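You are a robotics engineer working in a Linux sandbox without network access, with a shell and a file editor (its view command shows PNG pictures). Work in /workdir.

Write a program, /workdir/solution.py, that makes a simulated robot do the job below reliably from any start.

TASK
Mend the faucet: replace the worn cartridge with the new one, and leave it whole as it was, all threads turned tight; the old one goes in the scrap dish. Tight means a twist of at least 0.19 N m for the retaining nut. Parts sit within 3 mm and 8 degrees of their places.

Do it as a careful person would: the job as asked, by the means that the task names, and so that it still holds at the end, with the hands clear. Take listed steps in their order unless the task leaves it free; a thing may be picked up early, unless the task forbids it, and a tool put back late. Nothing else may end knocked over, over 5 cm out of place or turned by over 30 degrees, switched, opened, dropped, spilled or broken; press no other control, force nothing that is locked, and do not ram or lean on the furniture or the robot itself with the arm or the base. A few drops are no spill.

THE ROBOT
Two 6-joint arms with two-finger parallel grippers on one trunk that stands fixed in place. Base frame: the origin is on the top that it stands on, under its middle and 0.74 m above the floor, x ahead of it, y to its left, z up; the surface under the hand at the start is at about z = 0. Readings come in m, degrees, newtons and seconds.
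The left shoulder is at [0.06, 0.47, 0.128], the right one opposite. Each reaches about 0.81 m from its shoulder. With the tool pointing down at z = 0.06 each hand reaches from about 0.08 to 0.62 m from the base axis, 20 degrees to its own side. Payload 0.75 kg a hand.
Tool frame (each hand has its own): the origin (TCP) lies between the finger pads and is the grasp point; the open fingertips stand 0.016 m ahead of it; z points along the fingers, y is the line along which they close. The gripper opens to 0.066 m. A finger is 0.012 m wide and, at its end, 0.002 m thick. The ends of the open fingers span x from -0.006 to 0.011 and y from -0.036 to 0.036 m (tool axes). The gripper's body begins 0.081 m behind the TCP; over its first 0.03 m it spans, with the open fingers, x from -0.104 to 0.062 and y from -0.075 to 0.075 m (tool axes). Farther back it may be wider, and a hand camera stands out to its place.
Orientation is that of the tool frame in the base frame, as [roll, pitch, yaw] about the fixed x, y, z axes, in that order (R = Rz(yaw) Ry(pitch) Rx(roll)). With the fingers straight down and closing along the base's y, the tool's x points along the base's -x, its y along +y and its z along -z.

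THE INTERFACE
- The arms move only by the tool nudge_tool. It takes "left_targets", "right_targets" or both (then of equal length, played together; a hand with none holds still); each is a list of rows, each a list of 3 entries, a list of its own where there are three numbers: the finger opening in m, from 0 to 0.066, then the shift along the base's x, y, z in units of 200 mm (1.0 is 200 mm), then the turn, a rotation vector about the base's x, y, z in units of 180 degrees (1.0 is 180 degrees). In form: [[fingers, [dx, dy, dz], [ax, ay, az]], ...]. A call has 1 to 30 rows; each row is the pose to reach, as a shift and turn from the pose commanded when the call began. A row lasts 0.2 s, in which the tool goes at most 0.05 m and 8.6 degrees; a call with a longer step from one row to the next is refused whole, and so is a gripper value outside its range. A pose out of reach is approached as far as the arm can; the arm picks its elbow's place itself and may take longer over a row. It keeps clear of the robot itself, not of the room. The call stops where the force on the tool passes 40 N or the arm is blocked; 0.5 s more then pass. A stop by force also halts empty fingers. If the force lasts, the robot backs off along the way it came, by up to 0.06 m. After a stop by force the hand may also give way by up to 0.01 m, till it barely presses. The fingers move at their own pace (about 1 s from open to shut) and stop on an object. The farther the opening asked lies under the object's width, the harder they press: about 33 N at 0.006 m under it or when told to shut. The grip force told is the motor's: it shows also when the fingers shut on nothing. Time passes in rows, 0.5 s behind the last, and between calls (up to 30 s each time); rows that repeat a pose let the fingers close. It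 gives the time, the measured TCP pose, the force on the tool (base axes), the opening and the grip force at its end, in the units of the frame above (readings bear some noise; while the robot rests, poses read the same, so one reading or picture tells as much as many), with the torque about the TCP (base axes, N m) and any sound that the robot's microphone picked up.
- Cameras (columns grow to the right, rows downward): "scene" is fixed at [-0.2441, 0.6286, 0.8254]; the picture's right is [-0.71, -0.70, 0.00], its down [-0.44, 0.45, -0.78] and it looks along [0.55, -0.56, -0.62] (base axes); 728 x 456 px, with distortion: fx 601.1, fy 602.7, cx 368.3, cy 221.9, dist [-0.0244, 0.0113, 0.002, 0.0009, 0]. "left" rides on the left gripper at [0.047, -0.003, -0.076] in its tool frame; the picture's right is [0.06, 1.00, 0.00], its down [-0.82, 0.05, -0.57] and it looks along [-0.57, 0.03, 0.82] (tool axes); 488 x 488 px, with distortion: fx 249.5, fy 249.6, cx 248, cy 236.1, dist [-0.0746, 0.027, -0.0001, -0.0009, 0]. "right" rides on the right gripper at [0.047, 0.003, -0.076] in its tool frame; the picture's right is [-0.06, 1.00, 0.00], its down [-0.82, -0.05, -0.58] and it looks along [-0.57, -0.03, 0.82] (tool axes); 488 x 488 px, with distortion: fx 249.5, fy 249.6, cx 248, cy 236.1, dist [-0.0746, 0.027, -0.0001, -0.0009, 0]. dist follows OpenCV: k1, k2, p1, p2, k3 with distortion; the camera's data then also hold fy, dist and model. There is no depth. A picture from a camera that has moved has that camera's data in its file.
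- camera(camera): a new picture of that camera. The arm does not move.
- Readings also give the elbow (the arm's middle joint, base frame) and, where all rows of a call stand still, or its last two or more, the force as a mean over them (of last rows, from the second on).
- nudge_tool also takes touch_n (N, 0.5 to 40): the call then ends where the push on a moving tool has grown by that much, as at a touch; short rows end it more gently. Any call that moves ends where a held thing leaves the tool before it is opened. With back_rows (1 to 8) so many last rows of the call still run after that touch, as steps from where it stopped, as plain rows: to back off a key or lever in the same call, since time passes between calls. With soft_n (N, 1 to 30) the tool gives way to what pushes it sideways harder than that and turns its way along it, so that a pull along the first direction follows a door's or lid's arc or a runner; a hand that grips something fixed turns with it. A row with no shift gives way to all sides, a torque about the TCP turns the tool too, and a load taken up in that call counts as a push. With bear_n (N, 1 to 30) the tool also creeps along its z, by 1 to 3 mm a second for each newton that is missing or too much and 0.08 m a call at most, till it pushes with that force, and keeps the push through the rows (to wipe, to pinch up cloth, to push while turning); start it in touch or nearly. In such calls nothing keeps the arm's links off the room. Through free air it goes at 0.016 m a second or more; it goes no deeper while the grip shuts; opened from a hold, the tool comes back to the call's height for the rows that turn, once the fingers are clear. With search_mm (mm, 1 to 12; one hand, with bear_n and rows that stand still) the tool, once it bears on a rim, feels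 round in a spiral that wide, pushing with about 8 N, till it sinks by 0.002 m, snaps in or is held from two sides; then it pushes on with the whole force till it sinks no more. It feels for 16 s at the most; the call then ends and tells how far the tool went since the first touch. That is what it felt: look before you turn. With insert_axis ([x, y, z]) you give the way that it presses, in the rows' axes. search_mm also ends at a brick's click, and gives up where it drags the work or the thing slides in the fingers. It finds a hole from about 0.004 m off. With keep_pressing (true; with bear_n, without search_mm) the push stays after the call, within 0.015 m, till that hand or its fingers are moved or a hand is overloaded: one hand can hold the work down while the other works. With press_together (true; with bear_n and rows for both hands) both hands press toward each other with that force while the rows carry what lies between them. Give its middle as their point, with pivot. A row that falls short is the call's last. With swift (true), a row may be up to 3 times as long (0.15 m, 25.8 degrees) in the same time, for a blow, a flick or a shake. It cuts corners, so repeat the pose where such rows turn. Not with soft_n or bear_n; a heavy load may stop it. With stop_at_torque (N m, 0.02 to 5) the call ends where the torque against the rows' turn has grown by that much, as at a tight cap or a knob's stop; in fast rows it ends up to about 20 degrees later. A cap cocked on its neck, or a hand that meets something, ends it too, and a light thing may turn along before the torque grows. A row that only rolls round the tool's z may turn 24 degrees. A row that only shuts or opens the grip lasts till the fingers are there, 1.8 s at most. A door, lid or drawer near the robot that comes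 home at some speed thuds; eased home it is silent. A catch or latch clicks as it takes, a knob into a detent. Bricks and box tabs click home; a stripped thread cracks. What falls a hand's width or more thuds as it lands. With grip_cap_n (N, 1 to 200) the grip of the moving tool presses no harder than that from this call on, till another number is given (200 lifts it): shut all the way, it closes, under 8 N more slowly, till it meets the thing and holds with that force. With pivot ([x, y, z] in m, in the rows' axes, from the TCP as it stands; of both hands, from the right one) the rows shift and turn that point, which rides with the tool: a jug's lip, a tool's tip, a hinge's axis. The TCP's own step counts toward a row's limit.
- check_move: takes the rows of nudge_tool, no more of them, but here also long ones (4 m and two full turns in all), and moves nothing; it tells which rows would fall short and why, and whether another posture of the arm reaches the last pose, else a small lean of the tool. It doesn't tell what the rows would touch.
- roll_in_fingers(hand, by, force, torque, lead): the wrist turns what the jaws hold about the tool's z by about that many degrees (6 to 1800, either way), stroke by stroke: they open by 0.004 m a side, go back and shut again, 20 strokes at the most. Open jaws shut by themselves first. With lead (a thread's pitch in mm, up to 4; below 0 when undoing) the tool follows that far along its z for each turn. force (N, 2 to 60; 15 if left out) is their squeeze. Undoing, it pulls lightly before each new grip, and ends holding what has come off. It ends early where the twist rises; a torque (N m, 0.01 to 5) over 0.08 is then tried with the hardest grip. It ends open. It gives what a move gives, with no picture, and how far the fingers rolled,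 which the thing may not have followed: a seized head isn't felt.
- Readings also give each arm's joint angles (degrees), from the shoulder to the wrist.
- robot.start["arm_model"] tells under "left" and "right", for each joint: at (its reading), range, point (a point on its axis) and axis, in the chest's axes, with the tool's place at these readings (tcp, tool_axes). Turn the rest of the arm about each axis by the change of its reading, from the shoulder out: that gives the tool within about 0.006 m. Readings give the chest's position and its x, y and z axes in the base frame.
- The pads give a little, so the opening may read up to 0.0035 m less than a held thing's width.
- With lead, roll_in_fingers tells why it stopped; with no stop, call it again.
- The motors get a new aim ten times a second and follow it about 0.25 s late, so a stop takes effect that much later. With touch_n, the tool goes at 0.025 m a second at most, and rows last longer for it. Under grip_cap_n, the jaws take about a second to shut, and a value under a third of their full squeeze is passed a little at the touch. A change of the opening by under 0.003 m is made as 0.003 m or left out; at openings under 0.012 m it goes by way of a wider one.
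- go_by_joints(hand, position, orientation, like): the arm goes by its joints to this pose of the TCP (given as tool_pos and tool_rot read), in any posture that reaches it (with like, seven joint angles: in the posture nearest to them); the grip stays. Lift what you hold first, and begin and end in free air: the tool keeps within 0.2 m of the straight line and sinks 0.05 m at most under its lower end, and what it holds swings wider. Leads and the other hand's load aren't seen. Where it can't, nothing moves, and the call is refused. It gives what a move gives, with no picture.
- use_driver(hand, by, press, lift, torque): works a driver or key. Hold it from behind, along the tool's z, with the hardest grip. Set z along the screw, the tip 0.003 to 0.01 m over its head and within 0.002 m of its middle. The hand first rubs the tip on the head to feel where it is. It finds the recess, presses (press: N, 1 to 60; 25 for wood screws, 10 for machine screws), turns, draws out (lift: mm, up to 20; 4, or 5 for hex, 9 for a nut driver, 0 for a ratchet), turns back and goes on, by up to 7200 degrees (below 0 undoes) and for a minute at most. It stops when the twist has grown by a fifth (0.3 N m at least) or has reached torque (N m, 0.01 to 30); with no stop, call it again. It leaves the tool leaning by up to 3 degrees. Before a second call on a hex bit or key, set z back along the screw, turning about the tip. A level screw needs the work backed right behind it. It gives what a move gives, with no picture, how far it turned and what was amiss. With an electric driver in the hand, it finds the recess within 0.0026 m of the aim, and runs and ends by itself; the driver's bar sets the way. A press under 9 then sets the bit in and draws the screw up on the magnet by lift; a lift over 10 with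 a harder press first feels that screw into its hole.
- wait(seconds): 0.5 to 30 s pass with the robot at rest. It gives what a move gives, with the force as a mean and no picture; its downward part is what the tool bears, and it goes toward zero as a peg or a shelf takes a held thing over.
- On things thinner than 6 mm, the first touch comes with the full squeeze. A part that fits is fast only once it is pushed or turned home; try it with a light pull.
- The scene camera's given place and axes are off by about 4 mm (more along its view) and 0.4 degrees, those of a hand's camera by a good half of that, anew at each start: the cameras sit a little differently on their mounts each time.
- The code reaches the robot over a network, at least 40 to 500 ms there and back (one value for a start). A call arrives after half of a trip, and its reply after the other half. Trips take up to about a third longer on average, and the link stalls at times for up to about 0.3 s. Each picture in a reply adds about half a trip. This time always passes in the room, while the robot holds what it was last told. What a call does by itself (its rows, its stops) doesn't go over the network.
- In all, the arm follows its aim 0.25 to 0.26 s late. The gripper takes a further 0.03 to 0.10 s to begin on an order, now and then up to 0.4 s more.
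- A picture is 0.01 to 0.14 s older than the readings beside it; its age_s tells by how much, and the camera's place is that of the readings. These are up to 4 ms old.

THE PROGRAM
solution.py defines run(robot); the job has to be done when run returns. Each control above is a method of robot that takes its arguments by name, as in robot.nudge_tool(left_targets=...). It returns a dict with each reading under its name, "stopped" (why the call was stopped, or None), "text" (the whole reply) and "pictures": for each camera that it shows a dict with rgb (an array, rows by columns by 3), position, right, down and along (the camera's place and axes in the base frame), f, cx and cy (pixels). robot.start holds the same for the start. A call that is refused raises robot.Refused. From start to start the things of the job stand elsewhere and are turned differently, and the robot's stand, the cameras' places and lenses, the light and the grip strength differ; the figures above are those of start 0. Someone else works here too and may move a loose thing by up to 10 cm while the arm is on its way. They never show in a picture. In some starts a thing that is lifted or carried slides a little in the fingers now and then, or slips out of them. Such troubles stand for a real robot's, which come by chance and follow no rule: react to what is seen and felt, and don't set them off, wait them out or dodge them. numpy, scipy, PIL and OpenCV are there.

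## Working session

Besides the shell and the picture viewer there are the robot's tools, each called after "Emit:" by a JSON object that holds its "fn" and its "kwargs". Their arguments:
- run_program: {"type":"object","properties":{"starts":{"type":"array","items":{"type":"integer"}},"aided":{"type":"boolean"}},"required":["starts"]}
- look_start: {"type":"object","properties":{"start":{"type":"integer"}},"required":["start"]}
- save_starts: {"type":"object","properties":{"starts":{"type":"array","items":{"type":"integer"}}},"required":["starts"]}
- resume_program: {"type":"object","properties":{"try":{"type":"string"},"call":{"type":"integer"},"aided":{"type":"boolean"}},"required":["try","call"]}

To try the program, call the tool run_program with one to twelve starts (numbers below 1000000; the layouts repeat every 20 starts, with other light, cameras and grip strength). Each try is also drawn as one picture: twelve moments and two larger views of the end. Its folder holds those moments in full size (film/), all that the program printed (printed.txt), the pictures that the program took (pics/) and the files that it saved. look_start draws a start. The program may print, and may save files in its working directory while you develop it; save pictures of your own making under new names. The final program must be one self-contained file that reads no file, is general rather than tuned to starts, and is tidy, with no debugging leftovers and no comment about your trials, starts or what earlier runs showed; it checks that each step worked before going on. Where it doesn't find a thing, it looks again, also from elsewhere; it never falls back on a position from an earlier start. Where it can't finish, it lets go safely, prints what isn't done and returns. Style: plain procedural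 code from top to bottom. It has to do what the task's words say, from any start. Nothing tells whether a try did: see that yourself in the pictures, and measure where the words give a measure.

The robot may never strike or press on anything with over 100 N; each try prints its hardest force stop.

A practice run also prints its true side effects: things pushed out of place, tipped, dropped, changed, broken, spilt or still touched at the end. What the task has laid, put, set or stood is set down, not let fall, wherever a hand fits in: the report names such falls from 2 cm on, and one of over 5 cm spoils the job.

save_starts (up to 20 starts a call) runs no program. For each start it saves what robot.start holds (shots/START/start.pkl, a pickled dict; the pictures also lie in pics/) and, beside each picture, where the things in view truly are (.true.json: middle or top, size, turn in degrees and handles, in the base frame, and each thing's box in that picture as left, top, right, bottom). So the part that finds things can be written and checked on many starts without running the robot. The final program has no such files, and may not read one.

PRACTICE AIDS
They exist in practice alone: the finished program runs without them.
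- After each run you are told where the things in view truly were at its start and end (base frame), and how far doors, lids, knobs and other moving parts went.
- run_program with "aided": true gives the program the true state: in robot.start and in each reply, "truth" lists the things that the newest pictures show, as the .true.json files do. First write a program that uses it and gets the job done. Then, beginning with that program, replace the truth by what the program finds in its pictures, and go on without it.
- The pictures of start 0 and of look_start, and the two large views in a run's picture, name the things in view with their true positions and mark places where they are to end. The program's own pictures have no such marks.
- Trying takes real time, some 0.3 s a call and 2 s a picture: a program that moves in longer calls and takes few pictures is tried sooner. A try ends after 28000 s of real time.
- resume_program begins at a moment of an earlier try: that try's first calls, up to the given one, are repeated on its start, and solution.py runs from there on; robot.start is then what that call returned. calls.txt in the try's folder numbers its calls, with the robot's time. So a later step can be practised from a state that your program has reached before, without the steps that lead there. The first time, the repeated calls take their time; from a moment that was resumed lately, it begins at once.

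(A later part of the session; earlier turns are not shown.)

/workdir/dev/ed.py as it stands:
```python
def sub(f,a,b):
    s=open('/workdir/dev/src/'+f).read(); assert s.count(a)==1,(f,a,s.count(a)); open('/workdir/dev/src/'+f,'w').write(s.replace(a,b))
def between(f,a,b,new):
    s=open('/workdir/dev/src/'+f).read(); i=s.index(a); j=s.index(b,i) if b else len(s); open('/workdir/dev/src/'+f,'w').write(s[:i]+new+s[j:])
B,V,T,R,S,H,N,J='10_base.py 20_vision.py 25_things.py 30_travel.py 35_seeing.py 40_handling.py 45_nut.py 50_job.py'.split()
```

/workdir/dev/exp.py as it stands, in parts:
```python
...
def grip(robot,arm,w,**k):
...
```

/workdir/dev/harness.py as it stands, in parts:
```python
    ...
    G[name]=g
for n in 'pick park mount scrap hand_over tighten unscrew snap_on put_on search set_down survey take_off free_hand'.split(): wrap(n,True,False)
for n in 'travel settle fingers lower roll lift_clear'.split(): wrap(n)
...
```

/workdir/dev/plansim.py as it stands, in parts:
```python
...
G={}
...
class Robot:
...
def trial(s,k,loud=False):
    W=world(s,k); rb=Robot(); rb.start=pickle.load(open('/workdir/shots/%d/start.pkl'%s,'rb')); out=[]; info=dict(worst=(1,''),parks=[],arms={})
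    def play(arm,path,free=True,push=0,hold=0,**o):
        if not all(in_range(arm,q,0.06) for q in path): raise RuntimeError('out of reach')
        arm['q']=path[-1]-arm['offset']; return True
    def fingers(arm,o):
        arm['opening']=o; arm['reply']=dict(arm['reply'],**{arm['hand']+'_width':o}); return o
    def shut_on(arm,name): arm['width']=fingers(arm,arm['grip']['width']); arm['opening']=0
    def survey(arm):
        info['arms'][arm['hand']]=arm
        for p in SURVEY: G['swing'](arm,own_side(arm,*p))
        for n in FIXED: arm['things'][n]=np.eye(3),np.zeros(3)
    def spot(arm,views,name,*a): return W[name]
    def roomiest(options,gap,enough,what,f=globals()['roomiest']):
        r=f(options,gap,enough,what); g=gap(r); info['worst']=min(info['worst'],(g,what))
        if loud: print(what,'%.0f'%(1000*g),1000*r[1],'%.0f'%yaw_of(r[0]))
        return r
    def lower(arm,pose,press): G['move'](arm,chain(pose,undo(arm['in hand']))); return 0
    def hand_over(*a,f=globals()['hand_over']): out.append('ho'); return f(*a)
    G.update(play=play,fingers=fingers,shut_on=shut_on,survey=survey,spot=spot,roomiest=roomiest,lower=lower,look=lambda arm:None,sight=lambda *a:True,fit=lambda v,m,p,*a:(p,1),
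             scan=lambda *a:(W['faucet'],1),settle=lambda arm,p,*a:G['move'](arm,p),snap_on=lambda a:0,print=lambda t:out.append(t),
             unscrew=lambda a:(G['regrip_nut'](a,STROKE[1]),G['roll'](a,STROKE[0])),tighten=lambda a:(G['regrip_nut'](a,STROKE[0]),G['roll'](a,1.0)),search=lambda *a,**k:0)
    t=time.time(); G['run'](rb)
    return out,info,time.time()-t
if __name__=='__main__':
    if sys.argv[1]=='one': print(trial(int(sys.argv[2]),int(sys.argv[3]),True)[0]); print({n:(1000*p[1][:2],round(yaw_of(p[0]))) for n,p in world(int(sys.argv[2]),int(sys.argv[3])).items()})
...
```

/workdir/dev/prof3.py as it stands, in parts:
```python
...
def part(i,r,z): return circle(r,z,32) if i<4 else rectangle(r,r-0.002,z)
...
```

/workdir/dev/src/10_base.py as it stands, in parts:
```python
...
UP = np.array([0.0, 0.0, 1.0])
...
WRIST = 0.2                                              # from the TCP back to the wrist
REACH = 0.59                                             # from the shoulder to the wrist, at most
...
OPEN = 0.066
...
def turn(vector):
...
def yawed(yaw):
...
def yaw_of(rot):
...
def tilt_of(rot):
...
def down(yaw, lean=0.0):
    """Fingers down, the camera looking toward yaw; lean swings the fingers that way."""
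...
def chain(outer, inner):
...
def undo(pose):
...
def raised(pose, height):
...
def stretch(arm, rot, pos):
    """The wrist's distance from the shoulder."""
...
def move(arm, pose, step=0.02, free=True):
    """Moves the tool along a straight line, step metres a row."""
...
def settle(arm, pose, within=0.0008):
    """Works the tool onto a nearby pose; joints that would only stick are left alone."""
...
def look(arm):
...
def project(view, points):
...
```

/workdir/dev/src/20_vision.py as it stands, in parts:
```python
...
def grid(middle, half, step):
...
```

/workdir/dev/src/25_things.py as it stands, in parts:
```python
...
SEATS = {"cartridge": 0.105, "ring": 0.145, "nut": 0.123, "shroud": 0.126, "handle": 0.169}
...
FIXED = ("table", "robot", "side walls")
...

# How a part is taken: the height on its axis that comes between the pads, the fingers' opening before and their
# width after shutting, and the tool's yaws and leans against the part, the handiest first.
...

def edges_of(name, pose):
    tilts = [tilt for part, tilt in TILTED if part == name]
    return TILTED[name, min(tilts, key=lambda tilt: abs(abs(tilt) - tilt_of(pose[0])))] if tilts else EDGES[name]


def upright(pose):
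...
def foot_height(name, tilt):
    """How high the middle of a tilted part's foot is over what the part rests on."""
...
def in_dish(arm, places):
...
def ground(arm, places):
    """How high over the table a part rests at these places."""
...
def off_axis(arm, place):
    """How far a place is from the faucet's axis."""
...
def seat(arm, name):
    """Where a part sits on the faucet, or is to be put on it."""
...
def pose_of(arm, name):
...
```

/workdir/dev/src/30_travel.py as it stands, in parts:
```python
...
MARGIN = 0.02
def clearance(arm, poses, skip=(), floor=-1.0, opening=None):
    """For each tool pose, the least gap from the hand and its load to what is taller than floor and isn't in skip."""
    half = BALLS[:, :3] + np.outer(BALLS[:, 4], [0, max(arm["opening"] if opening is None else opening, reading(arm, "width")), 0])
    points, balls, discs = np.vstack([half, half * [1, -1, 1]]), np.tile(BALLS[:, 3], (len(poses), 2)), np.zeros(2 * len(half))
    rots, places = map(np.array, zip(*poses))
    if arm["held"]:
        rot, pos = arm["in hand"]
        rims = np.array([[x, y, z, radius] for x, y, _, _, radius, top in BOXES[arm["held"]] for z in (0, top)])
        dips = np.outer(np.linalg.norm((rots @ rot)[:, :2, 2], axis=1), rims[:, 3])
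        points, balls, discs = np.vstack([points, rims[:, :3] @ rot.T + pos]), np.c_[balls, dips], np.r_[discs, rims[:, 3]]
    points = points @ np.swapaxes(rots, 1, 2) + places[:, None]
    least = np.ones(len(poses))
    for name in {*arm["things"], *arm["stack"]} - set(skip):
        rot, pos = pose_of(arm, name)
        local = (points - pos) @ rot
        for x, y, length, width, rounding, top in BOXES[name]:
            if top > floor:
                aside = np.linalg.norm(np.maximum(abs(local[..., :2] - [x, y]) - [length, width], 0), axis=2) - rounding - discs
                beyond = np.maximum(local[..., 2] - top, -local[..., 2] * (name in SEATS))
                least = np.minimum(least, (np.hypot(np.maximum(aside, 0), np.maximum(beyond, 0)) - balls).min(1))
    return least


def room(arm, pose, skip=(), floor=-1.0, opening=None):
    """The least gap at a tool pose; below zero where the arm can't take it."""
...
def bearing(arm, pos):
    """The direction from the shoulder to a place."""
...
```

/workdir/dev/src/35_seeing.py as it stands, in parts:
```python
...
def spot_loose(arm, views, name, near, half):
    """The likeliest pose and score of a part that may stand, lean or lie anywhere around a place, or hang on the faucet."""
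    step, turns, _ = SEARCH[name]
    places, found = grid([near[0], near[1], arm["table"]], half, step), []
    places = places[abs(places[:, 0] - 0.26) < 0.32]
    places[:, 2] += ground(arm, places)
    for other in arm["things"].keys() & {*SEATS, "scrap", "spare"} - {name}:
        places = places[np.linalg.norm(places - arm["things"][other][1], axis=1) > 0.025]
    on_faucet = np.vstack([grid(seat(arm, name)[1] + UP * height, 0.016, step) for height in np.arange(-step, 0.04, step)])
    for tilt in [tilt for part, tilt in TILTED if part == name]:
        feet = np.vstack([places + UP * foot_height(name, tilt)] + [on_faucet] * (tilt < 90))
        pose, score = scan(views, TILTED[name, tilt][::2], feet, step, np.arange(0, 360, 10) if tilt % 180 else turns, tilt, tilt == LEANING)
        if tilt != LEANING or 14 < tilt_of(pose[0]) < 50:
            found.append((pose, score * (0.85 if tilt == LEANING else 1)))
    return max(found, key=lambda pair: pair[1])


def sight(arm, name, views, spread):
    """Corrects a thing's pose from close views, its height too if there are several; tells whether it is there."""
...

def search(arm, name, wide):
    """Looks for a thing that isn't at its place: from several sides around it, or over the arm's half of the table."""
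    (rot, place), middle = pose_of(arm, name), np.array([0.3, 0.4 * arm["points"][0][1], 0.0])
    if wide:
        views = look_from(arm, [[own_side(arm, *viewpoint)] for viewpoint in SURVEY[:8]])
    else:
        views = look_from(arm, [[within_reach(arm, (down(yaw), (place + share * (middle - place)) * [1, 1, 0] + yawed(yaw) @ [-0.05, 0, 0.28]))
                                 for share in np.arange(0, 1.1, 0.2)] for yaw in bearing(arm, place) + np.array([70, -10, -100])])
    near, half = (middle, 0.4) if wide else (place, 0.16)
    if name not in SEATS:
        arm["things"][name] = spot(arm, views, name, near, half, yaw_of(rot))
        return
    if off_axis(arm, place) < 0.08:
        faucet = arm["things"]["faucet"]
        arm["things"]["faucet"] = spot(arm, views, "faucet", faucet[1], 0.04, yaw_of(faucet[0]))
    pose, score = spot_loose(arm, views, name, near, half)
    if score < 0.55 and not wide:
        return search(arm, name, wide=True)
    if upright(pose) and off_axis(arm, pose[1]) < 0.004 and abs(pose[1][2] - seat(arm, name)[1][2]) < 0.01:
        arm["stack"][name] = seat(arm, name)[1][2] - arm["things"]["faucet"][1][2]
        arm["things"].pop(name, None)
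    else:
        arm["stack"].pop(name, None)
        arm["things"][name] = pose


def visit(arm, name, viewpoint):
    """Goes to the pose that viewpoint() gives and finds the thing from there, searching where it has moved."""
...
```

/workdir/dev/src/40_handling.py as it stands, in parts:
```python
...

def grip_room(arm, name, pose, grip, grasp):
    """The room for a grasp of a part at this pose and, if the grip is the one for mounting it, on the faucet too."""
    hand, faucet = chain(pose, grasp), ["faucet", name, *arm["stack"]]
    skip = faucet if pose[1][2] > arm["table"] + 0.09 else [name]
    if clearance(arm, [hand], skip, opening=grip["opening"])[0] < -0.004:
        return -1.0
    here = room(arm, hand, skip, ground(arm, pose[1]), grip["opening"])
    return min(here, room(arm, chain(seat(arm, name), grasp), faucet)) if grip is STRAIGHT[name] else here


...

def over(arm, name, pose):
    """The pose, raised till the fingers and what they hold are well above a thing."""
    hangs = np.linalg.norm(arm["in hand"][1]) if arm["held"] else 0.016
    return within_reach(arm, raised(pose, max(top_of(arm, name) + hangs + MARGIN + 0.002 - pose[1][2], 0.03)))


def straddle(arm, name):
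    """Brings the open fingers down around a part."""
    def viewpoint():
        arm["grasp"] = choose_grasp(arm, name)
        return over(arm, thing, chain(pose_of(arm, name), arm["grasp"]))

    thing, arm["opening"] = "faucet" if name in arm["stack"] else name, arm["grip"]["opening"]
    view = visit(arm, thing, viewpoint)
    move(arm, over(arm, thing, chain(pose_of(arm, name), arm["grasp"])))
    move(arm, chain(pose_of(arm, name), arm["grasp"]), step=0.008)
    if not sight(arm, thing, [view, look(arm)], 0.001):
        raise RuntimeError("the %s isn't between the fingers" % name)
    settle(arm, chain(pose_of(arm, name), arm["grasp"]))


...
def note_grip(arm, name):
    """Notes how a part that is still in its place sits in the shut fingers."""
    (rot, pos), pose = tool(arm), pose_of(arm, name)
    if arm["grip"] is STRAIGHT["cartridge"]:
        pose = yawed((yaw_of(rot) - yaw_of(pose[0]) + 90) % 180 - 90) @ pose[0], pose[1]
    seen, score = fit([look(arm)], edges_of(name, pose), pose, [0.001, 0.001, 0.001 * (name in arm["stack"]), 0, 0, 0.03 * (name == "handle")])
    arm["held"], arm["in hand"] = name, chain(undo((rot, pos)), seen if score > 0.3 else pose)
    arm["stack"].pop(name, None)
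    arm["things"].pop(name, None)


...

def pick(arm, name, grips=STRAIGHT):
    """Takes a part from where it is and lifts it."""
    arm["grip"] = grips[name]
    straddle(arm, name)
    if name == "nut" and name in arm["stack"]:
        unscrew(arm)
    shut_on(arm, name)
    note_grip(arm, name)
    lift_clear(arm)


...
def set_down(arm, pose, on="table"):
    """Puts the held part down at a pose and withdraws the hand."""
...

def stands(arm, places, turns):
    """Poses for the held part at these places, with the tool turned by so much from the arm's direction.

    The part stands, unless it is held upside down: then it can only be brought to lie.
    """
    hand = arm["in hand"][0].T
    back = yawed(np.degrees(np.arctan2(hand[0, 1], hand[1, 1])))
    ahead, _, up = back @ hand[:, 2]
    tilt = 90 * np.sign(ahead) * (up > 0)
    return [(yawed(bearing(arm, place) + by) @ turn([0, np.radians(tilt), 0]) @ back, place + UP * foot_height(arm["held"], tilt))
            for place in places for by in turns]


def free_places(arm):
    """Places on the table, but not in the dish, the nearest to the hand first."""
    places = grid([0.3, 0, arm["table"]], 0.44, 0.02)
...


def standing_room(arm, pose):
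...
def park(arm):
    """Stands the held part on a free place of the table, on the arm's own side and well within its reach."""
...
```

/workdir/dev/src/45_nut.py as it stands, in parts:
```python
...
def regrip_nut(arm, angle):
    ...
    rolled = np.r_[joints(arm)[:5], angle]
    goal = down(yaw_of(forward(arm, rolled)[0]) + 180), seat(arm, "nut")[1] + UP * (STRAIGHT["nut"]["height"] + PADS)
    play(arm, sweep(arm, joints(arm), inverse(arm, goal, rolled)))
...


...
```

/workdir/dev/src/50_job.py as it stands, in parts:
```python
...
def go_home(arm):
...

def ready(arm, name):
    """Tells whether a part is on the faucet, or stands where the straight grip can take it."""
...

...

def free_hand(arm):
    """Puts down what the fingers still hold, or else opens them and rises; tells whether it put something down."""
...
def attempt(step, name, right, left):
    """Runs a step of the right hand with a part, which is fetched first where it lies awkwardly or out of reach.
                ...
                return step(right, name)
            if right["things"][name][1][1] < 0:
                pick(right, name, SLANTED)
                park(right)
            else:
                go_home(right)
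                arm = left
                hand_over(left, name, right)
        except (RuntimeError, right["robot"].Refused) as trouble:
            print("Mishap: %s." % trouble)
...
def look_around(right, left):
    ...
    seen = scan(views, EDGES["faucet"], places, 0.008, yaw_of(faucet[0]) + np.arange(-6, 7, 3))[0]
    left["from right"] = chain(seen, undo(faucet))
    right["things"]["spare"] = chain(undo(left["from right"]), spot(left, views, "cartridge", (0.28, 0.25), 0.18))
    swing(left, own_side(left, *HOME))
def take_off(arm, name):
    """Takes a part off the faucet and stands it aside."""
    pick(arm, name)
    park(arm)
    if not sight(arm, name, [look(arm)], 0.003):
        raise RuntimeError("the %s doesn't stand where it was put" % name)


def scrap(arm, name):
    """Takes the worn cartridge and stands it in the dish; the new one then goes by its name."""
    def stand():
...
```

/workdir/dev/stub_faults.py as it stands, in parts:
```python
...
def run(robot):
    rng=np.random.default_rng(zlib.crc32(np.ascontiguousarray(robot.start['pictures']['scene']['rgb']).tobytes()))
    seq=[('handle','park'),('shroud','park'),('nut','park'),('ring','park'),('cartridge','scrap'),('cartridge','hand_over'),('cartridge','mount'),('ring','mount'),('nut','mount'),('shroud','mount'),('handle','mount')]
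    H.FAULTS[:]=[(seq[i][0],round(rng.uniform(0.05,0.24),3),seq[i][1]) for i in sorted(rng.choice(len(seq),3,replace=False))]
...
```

View /workdir/v/a.png

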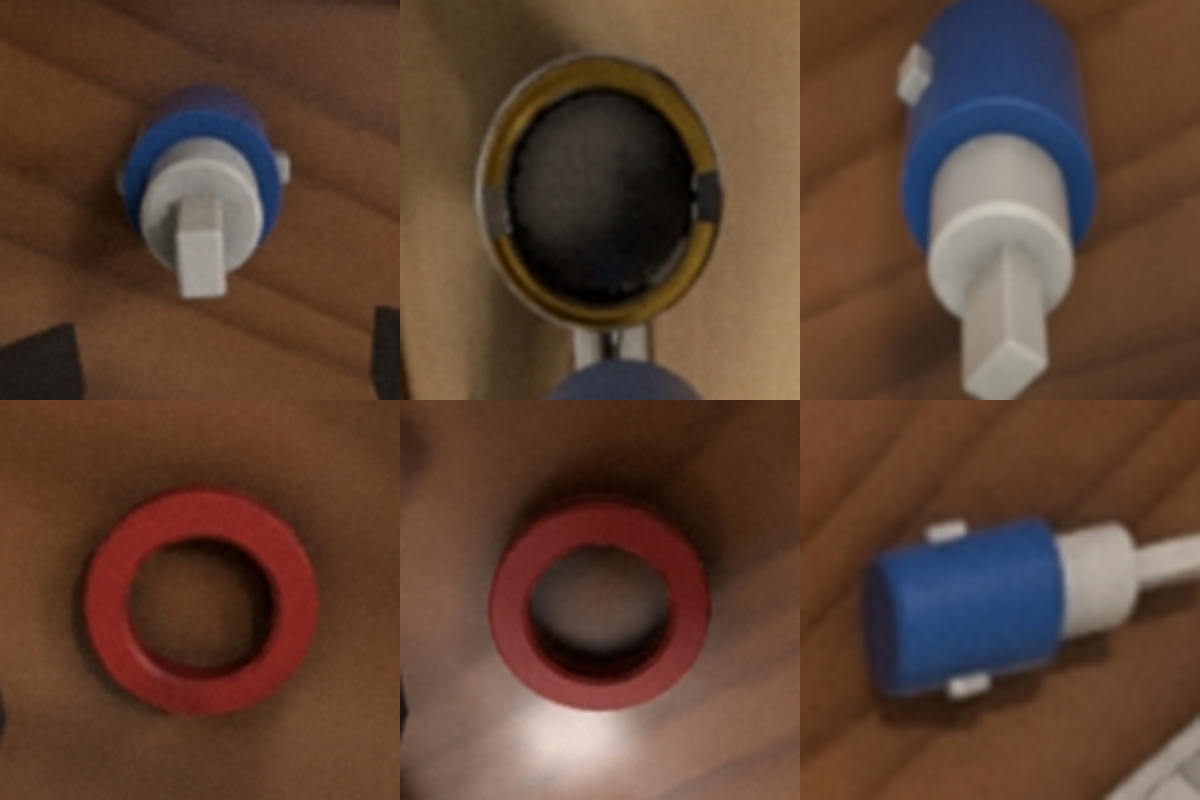

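```bash
cd /workdir/dev; cp -r src src_v3; python - <<'EOF'
from ed import *
between(T,'# How a part is taken','def edges_of','''# The tool's leans against a part, the handiest first, and the tilt at which each one can put the part down.
LEANS = {35: 0, 55: 0, 0: 0, -35: 0, 75: 90, -75: -90, 90: 90, -90: -90, 110: 90, -110: -90, -125: -90, 145: 90,
         180: 180, 160: 180, -160: 180}
ANY_WAY = [180, 150, 210, 120, 240, 90, 270, 60, 300, 30, 330, 0]
PADS = 0.006         # how far ahead of the TCP the pads hold a part


def grips(height, opening, width, yaws=ANY_WAY, leans=None):
    """Ways to take a part at a height on its axis: the tool's pose in its frame, the fingers' opening, their width when shut."""
    return [dict(pose=(down(yaw, lean), UP * height - PADS * down(yaw, lean)[:, 2]), lean=lean, straight=not leans,
                 opening=opening, width=width) for lean in leans or [0] for yaw in yaws]


# Straight grips are for taking parts off and putting them on, slanted ones for fetching them and standing them up.
STRAIGHT = {"handle": grips(0.014, 0.055, 0.0278, [180, 0]), "shroud": grips(0.017, OPEN, 0.0572), "nut": grips(0.017, OPEN, 0.0496),
            "ring": grips(0.0118, 0.06, 0.038), "cartridge": grips(0.074, 0.04, 0.007, [180, 0])}
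SLANTED = {"handle": grips(0.014, 0.055, 0.0278, [180, 0], LEANS), "shroud": grips(0.017, OPEN, 0.0572, leans=LEANS),
           "nut": grips(0.017, OPEN, 0.0496, leans=LEANS), "ring": grips(0.0118, 0.06, 0.038, leans=LEANS),
           "cartridge": grips(0.057, 0.055, 0.0226, leans=LEANS) + grips(0.009, 0.06, 0.034, leans=[75, -75, 90, -90, 110, -110])}


''')
sub(R,'''    """For each tool pose, the least gap from the hand and its load to what is taller than floor and isn't in skip."""''',
'''    """For each tool pose, the least gap from the forearm, the hand and its load to what is taller than floor and isn't in skip."""''')
sub(R,'''    points = points @ np.swapaxes(rots, 1, 2) + places[:, None]
''','''    wrists, half_way = places - WRIST * rots[..., 2], np.minimum(stretch(arm, rots, places) / 2, 0.3)
    elbows = (wrists + arm["points"][1]) / 2 + np.outer(np.sqrt(0.303 ** 2 - half_way ** 2), UP)
    points = np.hstack([points @ np.swapaxes(rots, 1, 2) + places[:, None], np.linspace(wrists, elbows, 7, axis=1)[:, 1:5]])
    balls, discs = np.pad(balls, [(0, 0), (0, 4)], constant_values=0.028), np.pad(discs, (0, 4))
''')
between(H,'def grip_room','def over(','''def grip_room(arm, name, pose, grip):
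    """The room for a grip on a part at this pose and, if the grip is a straight one, on the faucet too."""
    hand, faucet = chain(pose, grip["pose"]), ["faucet", name, *arm["stack"]]
    skip = faucet if pose[1][2] > arm["table"] + 0.09 else [name]
    if hand[0][2, 2] > -0.4 or clearance(arm, [hand], skip, opening=grip["opening"])[0] < -0.004:
        return -1.0
    here = room(arm, hand, skip, ground(arm, pose[1]), grip["opening"])
    return min(here, room(arm, chain(seat(arm, name), grip["pose"]), faucet)) if grip["straight"] else here


def room_to_go_on(arm, name, pose):
    """The room for a straight grip on an upright part, or for a grip that brings a fallen one a quarter turn nearer to upright."""
    tilt = 90 * round(tilt_of(pose[0]) / 90)
    options = [grip for grip in SLANTED[name] if grip["lean"] in (tilt - 35, 55 - tilt)] if tilt else STRAIGHT[name]
    return max(grip_room(arm, name, pose, grip) for grip in options)


def choose_grip(arm, name, options):
    """The handiest grip that has room; among slanted ones of one lean, that is where the wrist bends least."""
    pose = pose_of(arm, name)
    easy = pose[0].T @ down(bearing(arm, pose[1]), 15)
    if not options[0]["straight"]:
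        options = sorted(options, key=lambda grip: (list(LEANS).index(grip["lean"]), np.linalg.norm(grip["pose"][0] - easy)))
    return roomiest(options, lambda grip: grip_room(arm, name, pose, grip) / (1 + abs(LEANS[grip["lean"]]) / 90), MARGIN, "to take the " + name)


''')
between(H,'def straddle','def shut_on','''def straddle(arm, name, options):
    """Brings the open fingers down around a part."""
    def around():
        return chain(pose_of(arm, name), arm["grip"]["pose"])

    def viewpoint():
        arm["grip"] = choose_grip(arm, name, options)
        arm["opening"] = arm["grip"]["opening"]
        return over(arm, thing, around())

    thing = "faucet" if name in arm["stack"] else name
    view = visit(arm, thing, viewpoint)
    move(arm, over(arm, thing, around()))
    move(arm, around(), step=0.008)
    if not sight(arm, thing, [view, look(arm)], 0.001):
        raise RuntimeError("the %s isn't between the fingers" % name)
    settle(arm, around())


''')
sub(H,'if arm["grip"] is STRAIGHT["cartridge"]:','if name == "cartridge" and arm["grip"]["straight"]:')
sub(H,'''def pick(arm, name, grips=STRAIGHT):
    """Takes a part from where it is and lifts it."""
    arm["grip"] = grips[name]
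    straddle(arm, name)
''','''def pick(arm, name, kind=STRAIGHT):
    """Takes a part from where it is and lifts it."""
    straddle(arm, name, kind[name])
''')
between(H,'def stands','def free_places','''def stands(arm, places, turns):
    """Poses for the held part at these places, as upright as the grip allows, with the tool turned so far from the arm's direction."""
    hand, tilt = arm["in hand"][0].T, LEANS[arm["grip"]["lean"]]
    rot = turn([0, np.radians(tilt), 0]) @ yawed(np.degrees(np.arctan2(hand[0, 1], hand[1, 1])))
    return [(yawed(bearing(arm, place) + by) @ rot, place + UP * foot_height(arm["held"], tilt)) for place in places for by in turns]


''')
sub(N,'UP * (STRAIGHT["nut"]["height"] + PADS)','UP * arm["grip"]["pose"][1][2]')
between(J,'def ready','def free_hand','''def scrapped(arm, name):
    """Tells whether a part is the worn cartridge and is in the dish."""
    rot, pos = pose_of(arm, name)
    return name == "cartridge" and "spare" in arm["things"] and pos[2] < 0.05 and in_dish(arm, pos + 0.03 * rot[:, 2])


def ready(arm, name):
    """Tells whether a part is on the faucet or in the dish, or stands where a straight grip can take it."""
    pose = pose_of(arm, name)
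    return name in arm["stack"] or scrapped(arm, name) or upright(pose) and room_to_go_on(arm, name, pose) > 0.003


def choose_arm(name, right, left):
    """Tells the left arm what the right one knows, and picks the nearer of the arms that can take a part."""
    left["things"].update({thing: chain(left["from right"], pose) for thing, pose in right["things"].items() if thing not in FIXED})
    left["stack"] = dict(right["stack"])
    return roomiest([right, left] if right["things"][name][1][1] < 0 else [left, right],
                    lambda arm: max(grip_room(arm, name, arm["things"][name], grip) for grip in SLANTED[name]), 0.005, "to take the " + name)


def fetch(arm, name, right):
    """A hand takes a part and puts it down, more upright if it has fallen, where the right hand can go on with it."""
    def gap(pose):
        theirs = chain(undo(arm["from right"]), pose)
        if stretch(right, down(0), theirs[1] + UP * 0.08) > REACH - 0.02 or standing_room(arm, pose) < 0.003:
            return -1.0
        return min(standing_room(arm, pose), room_to_go_on(right, name, theirs))

    fallen = not upright(arm["things"][name])
    pick(arm, name, SLANTED)
    turns = (0, 25, -25, 60, -60) + (120, -120, 180) * fallen
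    set_down(arm, roomiest(stands(arm, free_places(arm), turns), gap, 0.03, "to put the %s down" % name))
    if fallen and upright(arm["things"][name]):
        arm["things"][name] = spot(arm, [look(arm)], name, arm["things"][name][1], 0.012)


''')
sub(J,'''            if right["things"][name][1][1] < 0:
                pick(right, name, SLANTED)
                park(right)
            else:
                go_home(right)
                arm = left
                hand_over(left, name, right)
''','''            if choose_arm(name, right, left) is left:
                go_home(right)
                arm = left
            fetch(arm, name, right)
''')
sub(J,'''    left["from right"] = chain(seen, undo(faucet))
''','''    left["from right"], right["from right"] = chain(seen, undo(faucet)), (np.eye(3), np.zeros(3))
''')
sub(J,'''    pick(arm, name)
    visit(arm, "dish", lambda: raised(chain(stand(), undo(arm["in hand"])), 0.12))
    set_down(arm, stand(), "dish")
    view = look(arm)
    if not (sight(arm, name, [view], 0.003) and sight(arm, "dish", [view], 0.004) and in_dish(arm, arm["things"][name][1])):
        raise RuntimeError("the worn cartridge doesn't stand in the dish")
''','''    if not scrapped(arm, name):
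        pick(arm, name)
        visit(arm, "dish", lambda: raised(chain(stand(), undo(arm["in hand"])), 0.12))
        set_down(arm, stand(), "dish")
        view = look(arm)
        if not (sight(arm, name, [view], 0.003) and sight(arm, "dish", [view], 0.004) and scrapped(arm, name)):
            raise RuntimeError("the worn cartridge doesn't stand in the dish")
''')
sub(S,'''    near, half = (middle, 0.4) if wide else (place, 0.16)
    if name not in SEATS:
        arm["things"][name] = spot(arm, views, name, near, half, yaw_of(rot))
        return
''','''    if name not in SEATS:
        arm["things"][name] = spot(arm, views, name, *((middle, 0.4) if wide else (place, 0.16)), yaw_of(rot))
        return
''')
sub(S,'''    pose, score = spot_loose(arm, views, name, near, half)
''','''    if wide:
        tiles = [tile for tile in grid(middle, 0.32, 0.16) if tile[0] < 0.6]
        pose, score = max((spot_loose(arm, best_views(views, tile), name, tile, 0.08) for tile in tiles), key=lambda pair: pair[1])
    else:
        pose, score = spot_loose(arm, views, name, place, 0.16)
''')
sub(S,'''def search(arm, name, wide):''','''def best_views(views, place):
    """The three views that show a place nearest to their middle, over the fingers."""
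    return sorted(views, key=lambda view: np.linalg.norm(project(view, place) - view["lens"][:2, 2] * [1, 0.75]))[:3]


def search(arm, name, wide):''')
sub(S,'''    on_faucet = np.vstack([grid(seat(arm, name)[1] + UP * height, 0.016, step) for height in np.arange(-step, 0.04, step)])
''','''    on_faucet = [grid(seat(arm, name)[1] + UP * height, 0.016, step) for height in np.arange(-step, 0.04, step)]
''')
sub(S,'''[on_faucet] * (tilt < 90))''','''on_faucet * int(tilt < 90 and off_axis(arm, near) < 1.5 * half))''')
EOF
sed -i "s/put_on search set_down survey take_off free_hand/put_on search set_down survey take_off free_hand fetch/; s/ hand_over / /" harness.py; sed -i "s/'hand_over'/'fetch'/" stub_faults.py; sed -i "/def hand_over/d" plansim.py; python plansim.py one 3 0; python plansim.py one 13 0
```

```text
Traceback (most recent call last):
  File "/workdir/dev/plansim.py", line 49, in <module>
    if sys.argv[1]=='one': print(trial(int(sys.argv[2]),int(sys.argv[3]),True)[0]); print({n:(1000*p[1][:2],round(yaw_of(p[0]))) for n,p in world(int(sys.argv[2]),int(sys.argv[3])).items()})
                                 ~~~~~^^^^^^^^^^^^^^^^^^^^^^^^^^^^^^^^^^^^^^^^
  File "/workdir/dev/plansim.py", line 46, in trial
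    t=time.time(); G['run'](rb)
                   ~~~~~~~~^^^^
  File "/workdir/dev/src/50_job.py", line 156, in run
    attempt(*to_do[0][1:], right, left)
    ~~~~~~~^^^^^^^^^^^^^^^^^^^^^^^^^^^^
  File "/workdir/dev/src/50_job.py", line 77, in attempt
    return step(right, name)
  File "/workdir/dev/src/50_job.py", line 110, in take_off
    pick(arm, name)
    ~~~~^^^^^^^^^^^
  File "/workdir/dev/src/40_handling.py", line 102, in pick
    straddle(arm, name, kind[name])
    ~~~~~~~~^^^^^^^^^^^^^^^^^^^^^^^
  File "/workdir/dev/src/40_handling.py", line 53, in straddle
    view = visit(arm, thing, viewpoint)
  File "/workdir/dev/src/35_seeing.py", line 127, in visit
    travel(arm, viewpoint())
                ~~~~~~~~~^^
  File "/workdir/dev/src/40_handling.py", line 48, in viewpoint
    arm["grip"] = choose_grip(arm, name, options)
                  ~~~~~~~~~~~^^^^^^^^^^^^^^^^^^^^
  File "/workdir/dev/src/40_handling.py", line 33, in choose_grip
    return roomiest(options, lambda grip: grip_room(arm, name, pose, grip) / (1 + abs(LEANS[grip["lean"]]) / 90), MARGIN, "to take the " + name)
  File "/workdir/dev/plansim.py", line 40, in roomiest
    if loud: print(what,'%.0f'%(1000*g),1000*r[1],'%.0f'%yaw_of(r[0]))
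                                             ~^^^
KeyError: 1
Traceback (most recent call last):
  File "/workdir/dev/plansim.py", line 49, in <module>
    if sys.argv[1]=='one': print(trial(int(sys.argv[2]),int(sys.argv[3]),True)[0]); print({n:(1000*p[1][:2],round(yaw_of(p[0]))) for n,p in world(int(sys.argv[2]),int(sys.argv[3])).items()})
                                 ~~~~~^^^^^^^^^^^^^^^^^^^^^^^^^^^^^^^^^^^^^^^^
  File "/workdir/dev/plansim.py", line 46, in trial
    t=time.time(); G['run'](rb)
                   ~~~~~~~~^^^^
  File "/workdir/dev/src/50_job.py", line 156, in run
    attempt(*to_do[0][1:], right, left)
    ~~~~~~~^^^^^^^^^^^^^^^^^^^^^^^^^^^^
  File "/workdir/dev/src/50_job.py", line 77, in attempt
    return step(right, name)
  File "/workdir/dev/src/50_job.py", line 110, in take_off
    pick(arm, name)
    ~~~~^^^^^^^^^^^
  File "/workdir/dev/src/40_handling.py", line 102, in pick
    straddle(arm, name, kind[name])
    ~~~~~~~~^^^^^^^^^^^^^^^^^^^^^^^
  File "/workdir/dev/src/40_handling.py", line 53, in straddle
    view = visit(arm, thing, viewpoint)
  File "/workdir/dev/src/35_seeing.py", line 127, in visit
    travel(arm, viewpoint())
                ~~~~~~~~~^^
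  File "/workdir/dev/src/40_handling.py", line 48, in viewpoint
    arm["grip"] = choose_grip(arm, name, options)
                  ~~~~~~~~~~~^^^^^^^^^^^^^^^^^^^^
  File "/workdir/dev/src/40_handling.py", line 33, in choose_grip
    return roomiest(options, lambda grip: grip_room(arm, name, pose, grip) / (1 + abs(LEANS[grip["lean"]]) / 90), MARGIN, "to take the " + name)
  File "/workdir/dev/plansim.py", line 40, in roomiest
    if loud: print(what,'%.0f'%(1000*g),1000*r[1],'%.0f'%yaw_of(r[0]))
                                             ~^^^
KeyError: 1
```

```bash
cd /workdir/dev; python - <<'EOF'
s=open('plansim.py').read()
s=s.replace("if loud: print(what,'%.0f'%(1000*g),1000*r[1],'%.0f'%yaw_of(r[0]))","if loud: print(what,'%.0f'%(1000*g),*([r['lean'],'%.0f'%yaw_of(r['pose'][0])] if isinstance(r,dict) and 'lean' in r else [r['hand']] if isinstance(r,dict) else [1000*r[1],'%.0f'%yaw_of(r[0])]))")
s=s.replace("def spot(arm,views,name,*a): return W[name]","def spot(arm,views,name,*a): return arm['things'].get(name,W.get(name))")
s=s.replace("    G.update(play=play","""    def attempt(step,name,right,left,f=globals()['attempt']):
        info.setdefault('saved',[]).append((step,name,pickle.dumps([dict(a,robot=None) for a in (right,left)]))); return f(step,name,right,left)
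    G.update(attempt=attempt,play=play""")
s=s.replace("if __name__=='__main__':","""def falls(s,k,count):
    out,info,_=trial(s,k); rng=np.random.default_rng(s+100*k); n=0
    while n<count:
        step,name,blob=info['saved'][rng.integers(10)]; right,left=pickle.loads(blob); right['robot']=left['robot']=Robot
        tilt=rng.choice([t for p,t in TILTED if p==name and (t!=LEANING or name=='handle')]); f=right['things']['faucet'][1]
        place=np.array([f[0]+0.06+rng.normal()*0.1,f[1]-0.08+rng.normal()*0.12,0]); place[2]=ground(right,place)+foot_height(name,tilt)
        pose=yawed(rng.uniform(0,360))@turn([0,np.radians(tilt),0]),place
        right['stack'].pop(name,None); right['things'].pop(name,None)
        pts=np.array([pose[1]+pose[0]@[b[0],0,z] for b in BOXES[name] for z in (0,b[5])]); rad=BOXES[name][0][4]; hit=False
        for o,(rot,pos) in right['things'].items():
            for x,y,l,w,r,top in BOXES[o]:
                d=np.linalg.norm(np.maximum(abs(((pts-pos)@rot)[:,:2]-[x,y])-[l,w],0),axis=1)-r-rad*0.8
                hit|=top>ground(right,place)+0.002 and d.min()<0
        if hit or place[0]<0: continue
        n+=1; right['things'][name]=pose; del out[:]; t=time.time(); leans=[]
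        def fetch(arm,*a,f=globals()['fetch']):
            try: f(arm,*a)
            finally: leans.append(arm['hand'][0]+str(arm['grip']['lean']))
        G['fetch']=fetch
        try: globals()['attempt'](step,name,right,left); ok='ok'
        except RuntimeError: ok='FAIL'
        print(ok,s,step.__name__,name,tilt,1000*(place-f),1000*place[:2],'%.0f'%yaw_of(pose[0]@turn([0,-np.radians(tilt),0])),leans[:5],sorted({o[8:60] for o in out}),'%.0fs'%(time.time()-t),flush=True)
    G['fetch']=globals()['fetch']
if __name__=='__main__':
    if sys.argv[1]=='falls':
        for s in range(int(sys.argv[2]),20,2): falls(s,0,int(sys.argv[3]))
        sys.exit()""")
open('plansim.py','w').write(s)
EOF
export OMP_NUM_THREADS=1 OPENBLAS_NUM_THREADS=1; python plansim.py one 13 0; (timeout 560 python plansim.py falls 0 6 > f0.txt 2>&1 &  timeout 560 python plansim.py falls 1 6 > f1.txt 2>&1; wait); cat f0.txt f1.txt | cut -c1-3 | sort | uniq -c; grep -hv "^ok" f0.txt f1.txt; grep -h "^ok" f0.txt f1.txt | grep -v "\[\] [0-9]*s"
```

```text
to take the handle 86 0 -0
for the handle 36 [ 260. -160.    0.] -123
to take the shroud 86 0 -0
for the shroud 30 [ 120. -160.    0.] -161
to take the nut 86 0 -0
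for the nut 39 [ 140. -260.    0.] -51
to take the ring 86 0 -0
for the ring 34 [ 380. -360.    0.] 139
to take the cartridge 86 0 -0
over the dish 29 [ 266. -305.    4.] -141
over the dish 29 [ 266. -305.    4.] -141
to take the cartridge 85 left
to take the cartridge 56 35 180
to put the cartridge down 28 [320.   0.   0.] -86
to take the cartridge 35 0 -0
to take the ring 35 0 -0
to take the nut 39 0 -0
to take the shroud 30 0 -0
to take the handle 36 0 -0
['The faucet is mended.']
{'faucet': (array([189., -15.]), -71), 'dish': (array([ 266., -305.]), -109), 'cartridge': (array([265., 231.]), -61), 'card': (array([496., -40.]), -93)}
     34 FAI
     66 ok 
FAIL 0 take_off shroud 180 [96. 76. 34.] [303.  -1.] -97 ['r180', 'r180', 'r180', 'r180', 'r180'] ['there is no room to put the shroud down.'] 142s
FAIL 0 put_on handle 0 [ 65. 160.   0.] [272.  83.] -169 ['l35', 'l35', 'l35', 'l35', 'l35'] ['the left hand finds no free way.'] 1s
FAIL 4 put_on nut 180 [ 43. 120.  33.] [219. 133.] 29 ['l-125', 'r55', 'r55', 'r55', 'r55'] ['the right hand finds no free way.'] 6s
FAIL 6 put_on nut 90 [57. 86. 56.] [208.   5.] 67 [] ['there is no room to take the nut.'] 1s
FAIL 6 scrap cartridge 90 [  96. -183.   18.] [ 247. -265.] -149 [] ['there is no room to take the cartridge.'] 1s
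FAIL 6 take_off ring 0 [45. 50. 30.] [196. -31.] 99 [] ['there is no room to take the ring.'] 1s
FAIL 8 take_off nut 0 [  86. -277.    4.] [ 270. -332.] 102 [] ['there is no room to take the nut.'] 1s
FAIL 8 take_off handle 0 [ 216. -184.    0.] [ 400. -239.] -48 [] ['there is no room to take the handle.'] 0s
FAIL 10 take_off nut 90 [-127. -131.   26.] [ 114. -233.] -142 [] ['there is no room to take the nut.'] 1s
FAIL 10 put_on nut 180 [  34. -160.   33.] [ 275. -262.] 53 ['r-160', 'r-160', 'r-160', 'r-160', 'r-160'] ['there is no room to put the nut down.'] 51s
FAIL 10 take_off nut 90 [-159. -233.   26.] [  81. -336.] 162 [] ['there is no room to take the nut.'] 1s
FAIL 10 put_on cartridge 90 [   9. -103.   18.] [ 250. -205.] 23 [] ['there is no room to take the cartridge.'] 1s
FAIL 12 scrap cartridge 90 [-131.  -62.   18.] [ 167. -156.] 150 ['r-75', 'r-90', 'r-90', 'r-90', 'r-90'] ['there is no room to put the cartridge down.'] 34s
FAIL 14 take_off nut 90 [57. 22. 56.] [303. -97.] -63 ['r55', 'r55', 'r55', 'r55', 'r55'] ['the right hand finds no free way.'] 1s
FAIL 16 put_on nut 0 [-109.   62.    0.] [ 79. -25.] -71 [] ['there is no room to take the nut.'] 1s
FAIL 1 put_on handle 0 [ 81. -54.   0.] [ 317. -182.] 42 [] ['there is no room to take the handle.'] 0s
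FAIL 1 scrap cartridge 90 [ 22. 165.  18.] [258.  37.] -30 ['l90', 'l90', 'l90', 'l90', 'l90'] ['there is no room to put the cartridge down.'] 23s
FAIL 1 scrap cartridge 90 [ -63. -162.   18.] [ 173. -290.] 94 [] ['there is no room to take the cartridge.'] 1s
FAIL 3 take_off handle 0 [  38. -322.    0.] [ 292. -343.] 58 [] ['there is no room to take the handle.'] 0s
FAIL 3 scrap cartridge 90 [36. 35. 48.] [290.  14.] 105 [] ['there is no room to take the cartridge.'] 1s
FAIL 3 take_off nut 180 [215. -15.  33.] [469. -35.] 113 ['r160', 'r180', 'r180', 'r180', 'r180'] ['there is no room to put the nut down.'] 185s
FAIL 3 put_on handle 0 [ 162. -195.    0.] [ 416. -216.] -61 [] ['there is no room to take the handle.'] 0s
FAIL 5 take_off shroud 0 [101.  20.   0.] [319. -99.] 82 [] ['there is no room to take the shroud.'] 1s
FAIL 5 put_on handle 0 [  37. -111.    0.] [ 255. -229.] 31 [] ['there is no room to take the handle.'] 0s
FAIL 5 put_on shroud 180 [ 134. -212.   34.] [ 352. -331.] 144 ['r-125', 'r-125', 'r-125', 'r-125', 'r-125'] ['the right hand finds no free way.'] 2s
FAIL 5 take_off shroud 180 [144.  21.  34.] [362. -98.] 80 ['r0', 'r0', 'r0', 'r0', 'r0'] ['there is no room to take the shroud.'] 1s
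FAIL 11 put_on nut 180 [-125.  108.   64.] [115.  -4.] -176 [] ['there is no room to take the nut.'] 1s
FAIL 11 take_off handle 0 [ -24. -288.    0.] [ 216. -400.] 6 [] ['there is no room to take the handle.'] 0s
FAIL 13 take_off nut 0 [ -21. -121.    0.] [ 169. -136.] 27 [] ['there is no room to take the nut.'] 1s
FAIL 15 put_on ring 0 [ 162. -151.    0.] [ 301. -282.] -56 [] ['there is no room to take the ring.'] 1s
FAIL 15 take_off ring 0 [ 123. -101.    0.] [ 263. -232.] 168 [] ['there is no room to take the ring.'] 1s
FAIL 15 put_on ring 0 [ 39. -61.  30.] [ 179. -191.] 152 [] ['there is no room to take the ring.'] 1s
FAIL 15 scrap cartridge 90 [132.  49.  18.] [272. -82.] -99 [] ['there is no room to take the cartridge.'] 1s
FAIL 15 put_on nut 180 [ -81. -110.   33.] [  59. -240.] 72 ['r145', 'r-110', 'r55', 'r55', 'r55'] ['the right hand finds no free way.', 'there is no room to put the nut down.'] 15s
ok 0 put_on ring 0 [ 14. -54.  30.] [ 221. -131.] -112 ['r55'] ['there is no room to put the ring down.'] 4s
ok 0 put_on nut 90 [138. -48.  26.] [ 345. -126.] -40 ['r90', 'r55'] ['there is no room to put the nut down.'] 8s
ok 0 put_on ring 0 [65.  2. 30.] [272. -76.] 159 ['r-35'] ['there is no room to put the ring down.'] 5s
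ok 0 take_off shroud 90 [ 242. -238.   30.] [ 449. -316.] -18 ['r90', 'r55'] ['there is no room to put the shroud down.'] 8s
ok 2 put_on cartridge 90 [-113. -261.   18.] [  37. -325.] 73 ['r75', 'r90', 'r-75', 'r-75', 'r55'] ['there is no room to put the cartridge down.'] 18s
ok 4 scrap cartridge 90 [  59. -155.   18.] [ 236. -141.] 63 ['l-75', 'l-75', 'l55', 'l35'] ['the left hand finds no free way.', 'there is no room to put the cartridge down.'] 14s
ok 4 put_on nut 90 [-123.  -80.   26.] [ 53. -67.] -15 ['r75', 'r55'] ['there is no room to put the nut down.'] 17s
ok 4 put_on handle -28 [ 156. -198.    8.] [ 332. -184.] 171 ['r35'] ['there is no room to put the handle down.'] 8s
ok 6 put_on ring 0 [  78. -209.    0.] [ 229. -290.] -62 [] ['the right hand finds no free way.'] 1s
ok 8 put_on nut 0 [ -74. -243.    0.] [ 110. -299.] -76 ['r-35'] ['there is no room to put the nut down.'] 5s
ok 8 take_off shroud 0 [ 211. -158.    0.] [ 394. -214.] 152 ['r35'] ['there is no room to put the shroud down.'] 8s
ok 12 take_off ring 0 [49. 40. 30.] [347. -54.] 1 ['r35'] ['there is no room to put the ring down.'] 5s
ok 12 take_off nut 90 [149.  34.  26.] [447. -60.] 93 ['r75', 'r55'] ['there is no room to put the nut down.'] 10s
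ok 14 take_off shroud 180 [ -38. -269.   34.] [ 208. -388.] -50 ['r145', 'r55'] ['there is no room to put the shroud down.'] 16s
ok 14 take_off nut 90 [101. -62.  26.] [ 347. -181.] 55 ['r55'] ['there is no room to put the nut down.'] 7s
ok 16 take_off nut 180 [172. -12.  33.] [360. -99.] 59 ['r-160', 'r145', 'r55'] ['there is no room to put the nut down.'] 30s
ok 16 put_on shroud 90 [ 82. -93.  30.] [ 269. -180.] 139 ['r-110', 'r55'] ['there is no room to put the shroud down.'] 12s
ok 3 take_off handle -28 [118. -69.   8.] [372. -90.] 107 ['r35'] ['there is no room to put the handle down.'] 9s
ok 3 put_on nut 180 [ 130. -133.   33.] [ 384. -154.] 154 ['r180', 'r145', 'r55'] ['there is no room to put the nut down.'] 42s
ok 5 put_on shroud 180 [  71. -146.   34.] [ 289. -265.] 16 ['r-160', 'r145', 'r55'] ['there is no room to put the shroud down.'] 25s
ok 7 put_on handle -28 [  90. -113.    8.] [ 308. -130.] 81 ['r35'] ['there is no room to put the handle down.'] 6s
ok 7 take_off handle 0 [-39. -73.  30.] [179. -90.] -64 ['r35'] ['there is no room to put the handle down.'] 4s
ok 9 take_off ring 0 [ 20. -58.  30.] [ 180. -166.] -4 ['r55'] ['there is no room to put the ring down.'] 5s
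ok 9 take_off nut 180 [  51. -126.   33.] [ 210. -235.] -105 ['r-160', 'r145', 'r55'] ['there is no room to put the nut down.'] 19s
ok 9 put_on nut 0 [63. 46. 30.] [222. -62.] -78 ['r35'] ['there is no room to put the nut down.'] 5s
ok 11 take_off nut 180 [ 40. -98.  33.] [ 280. -210.] -162 ['r160', 'r145', 'r-75', 'r55'] ['there is no room to put the nut down.'] 22s
ok 13 put_on shroud 180 [118. -28.  34.] [307. -43.] -67 ['r-160', 'r145', 'r55'] ['there is no room to put the shroud down.'] 39s
```

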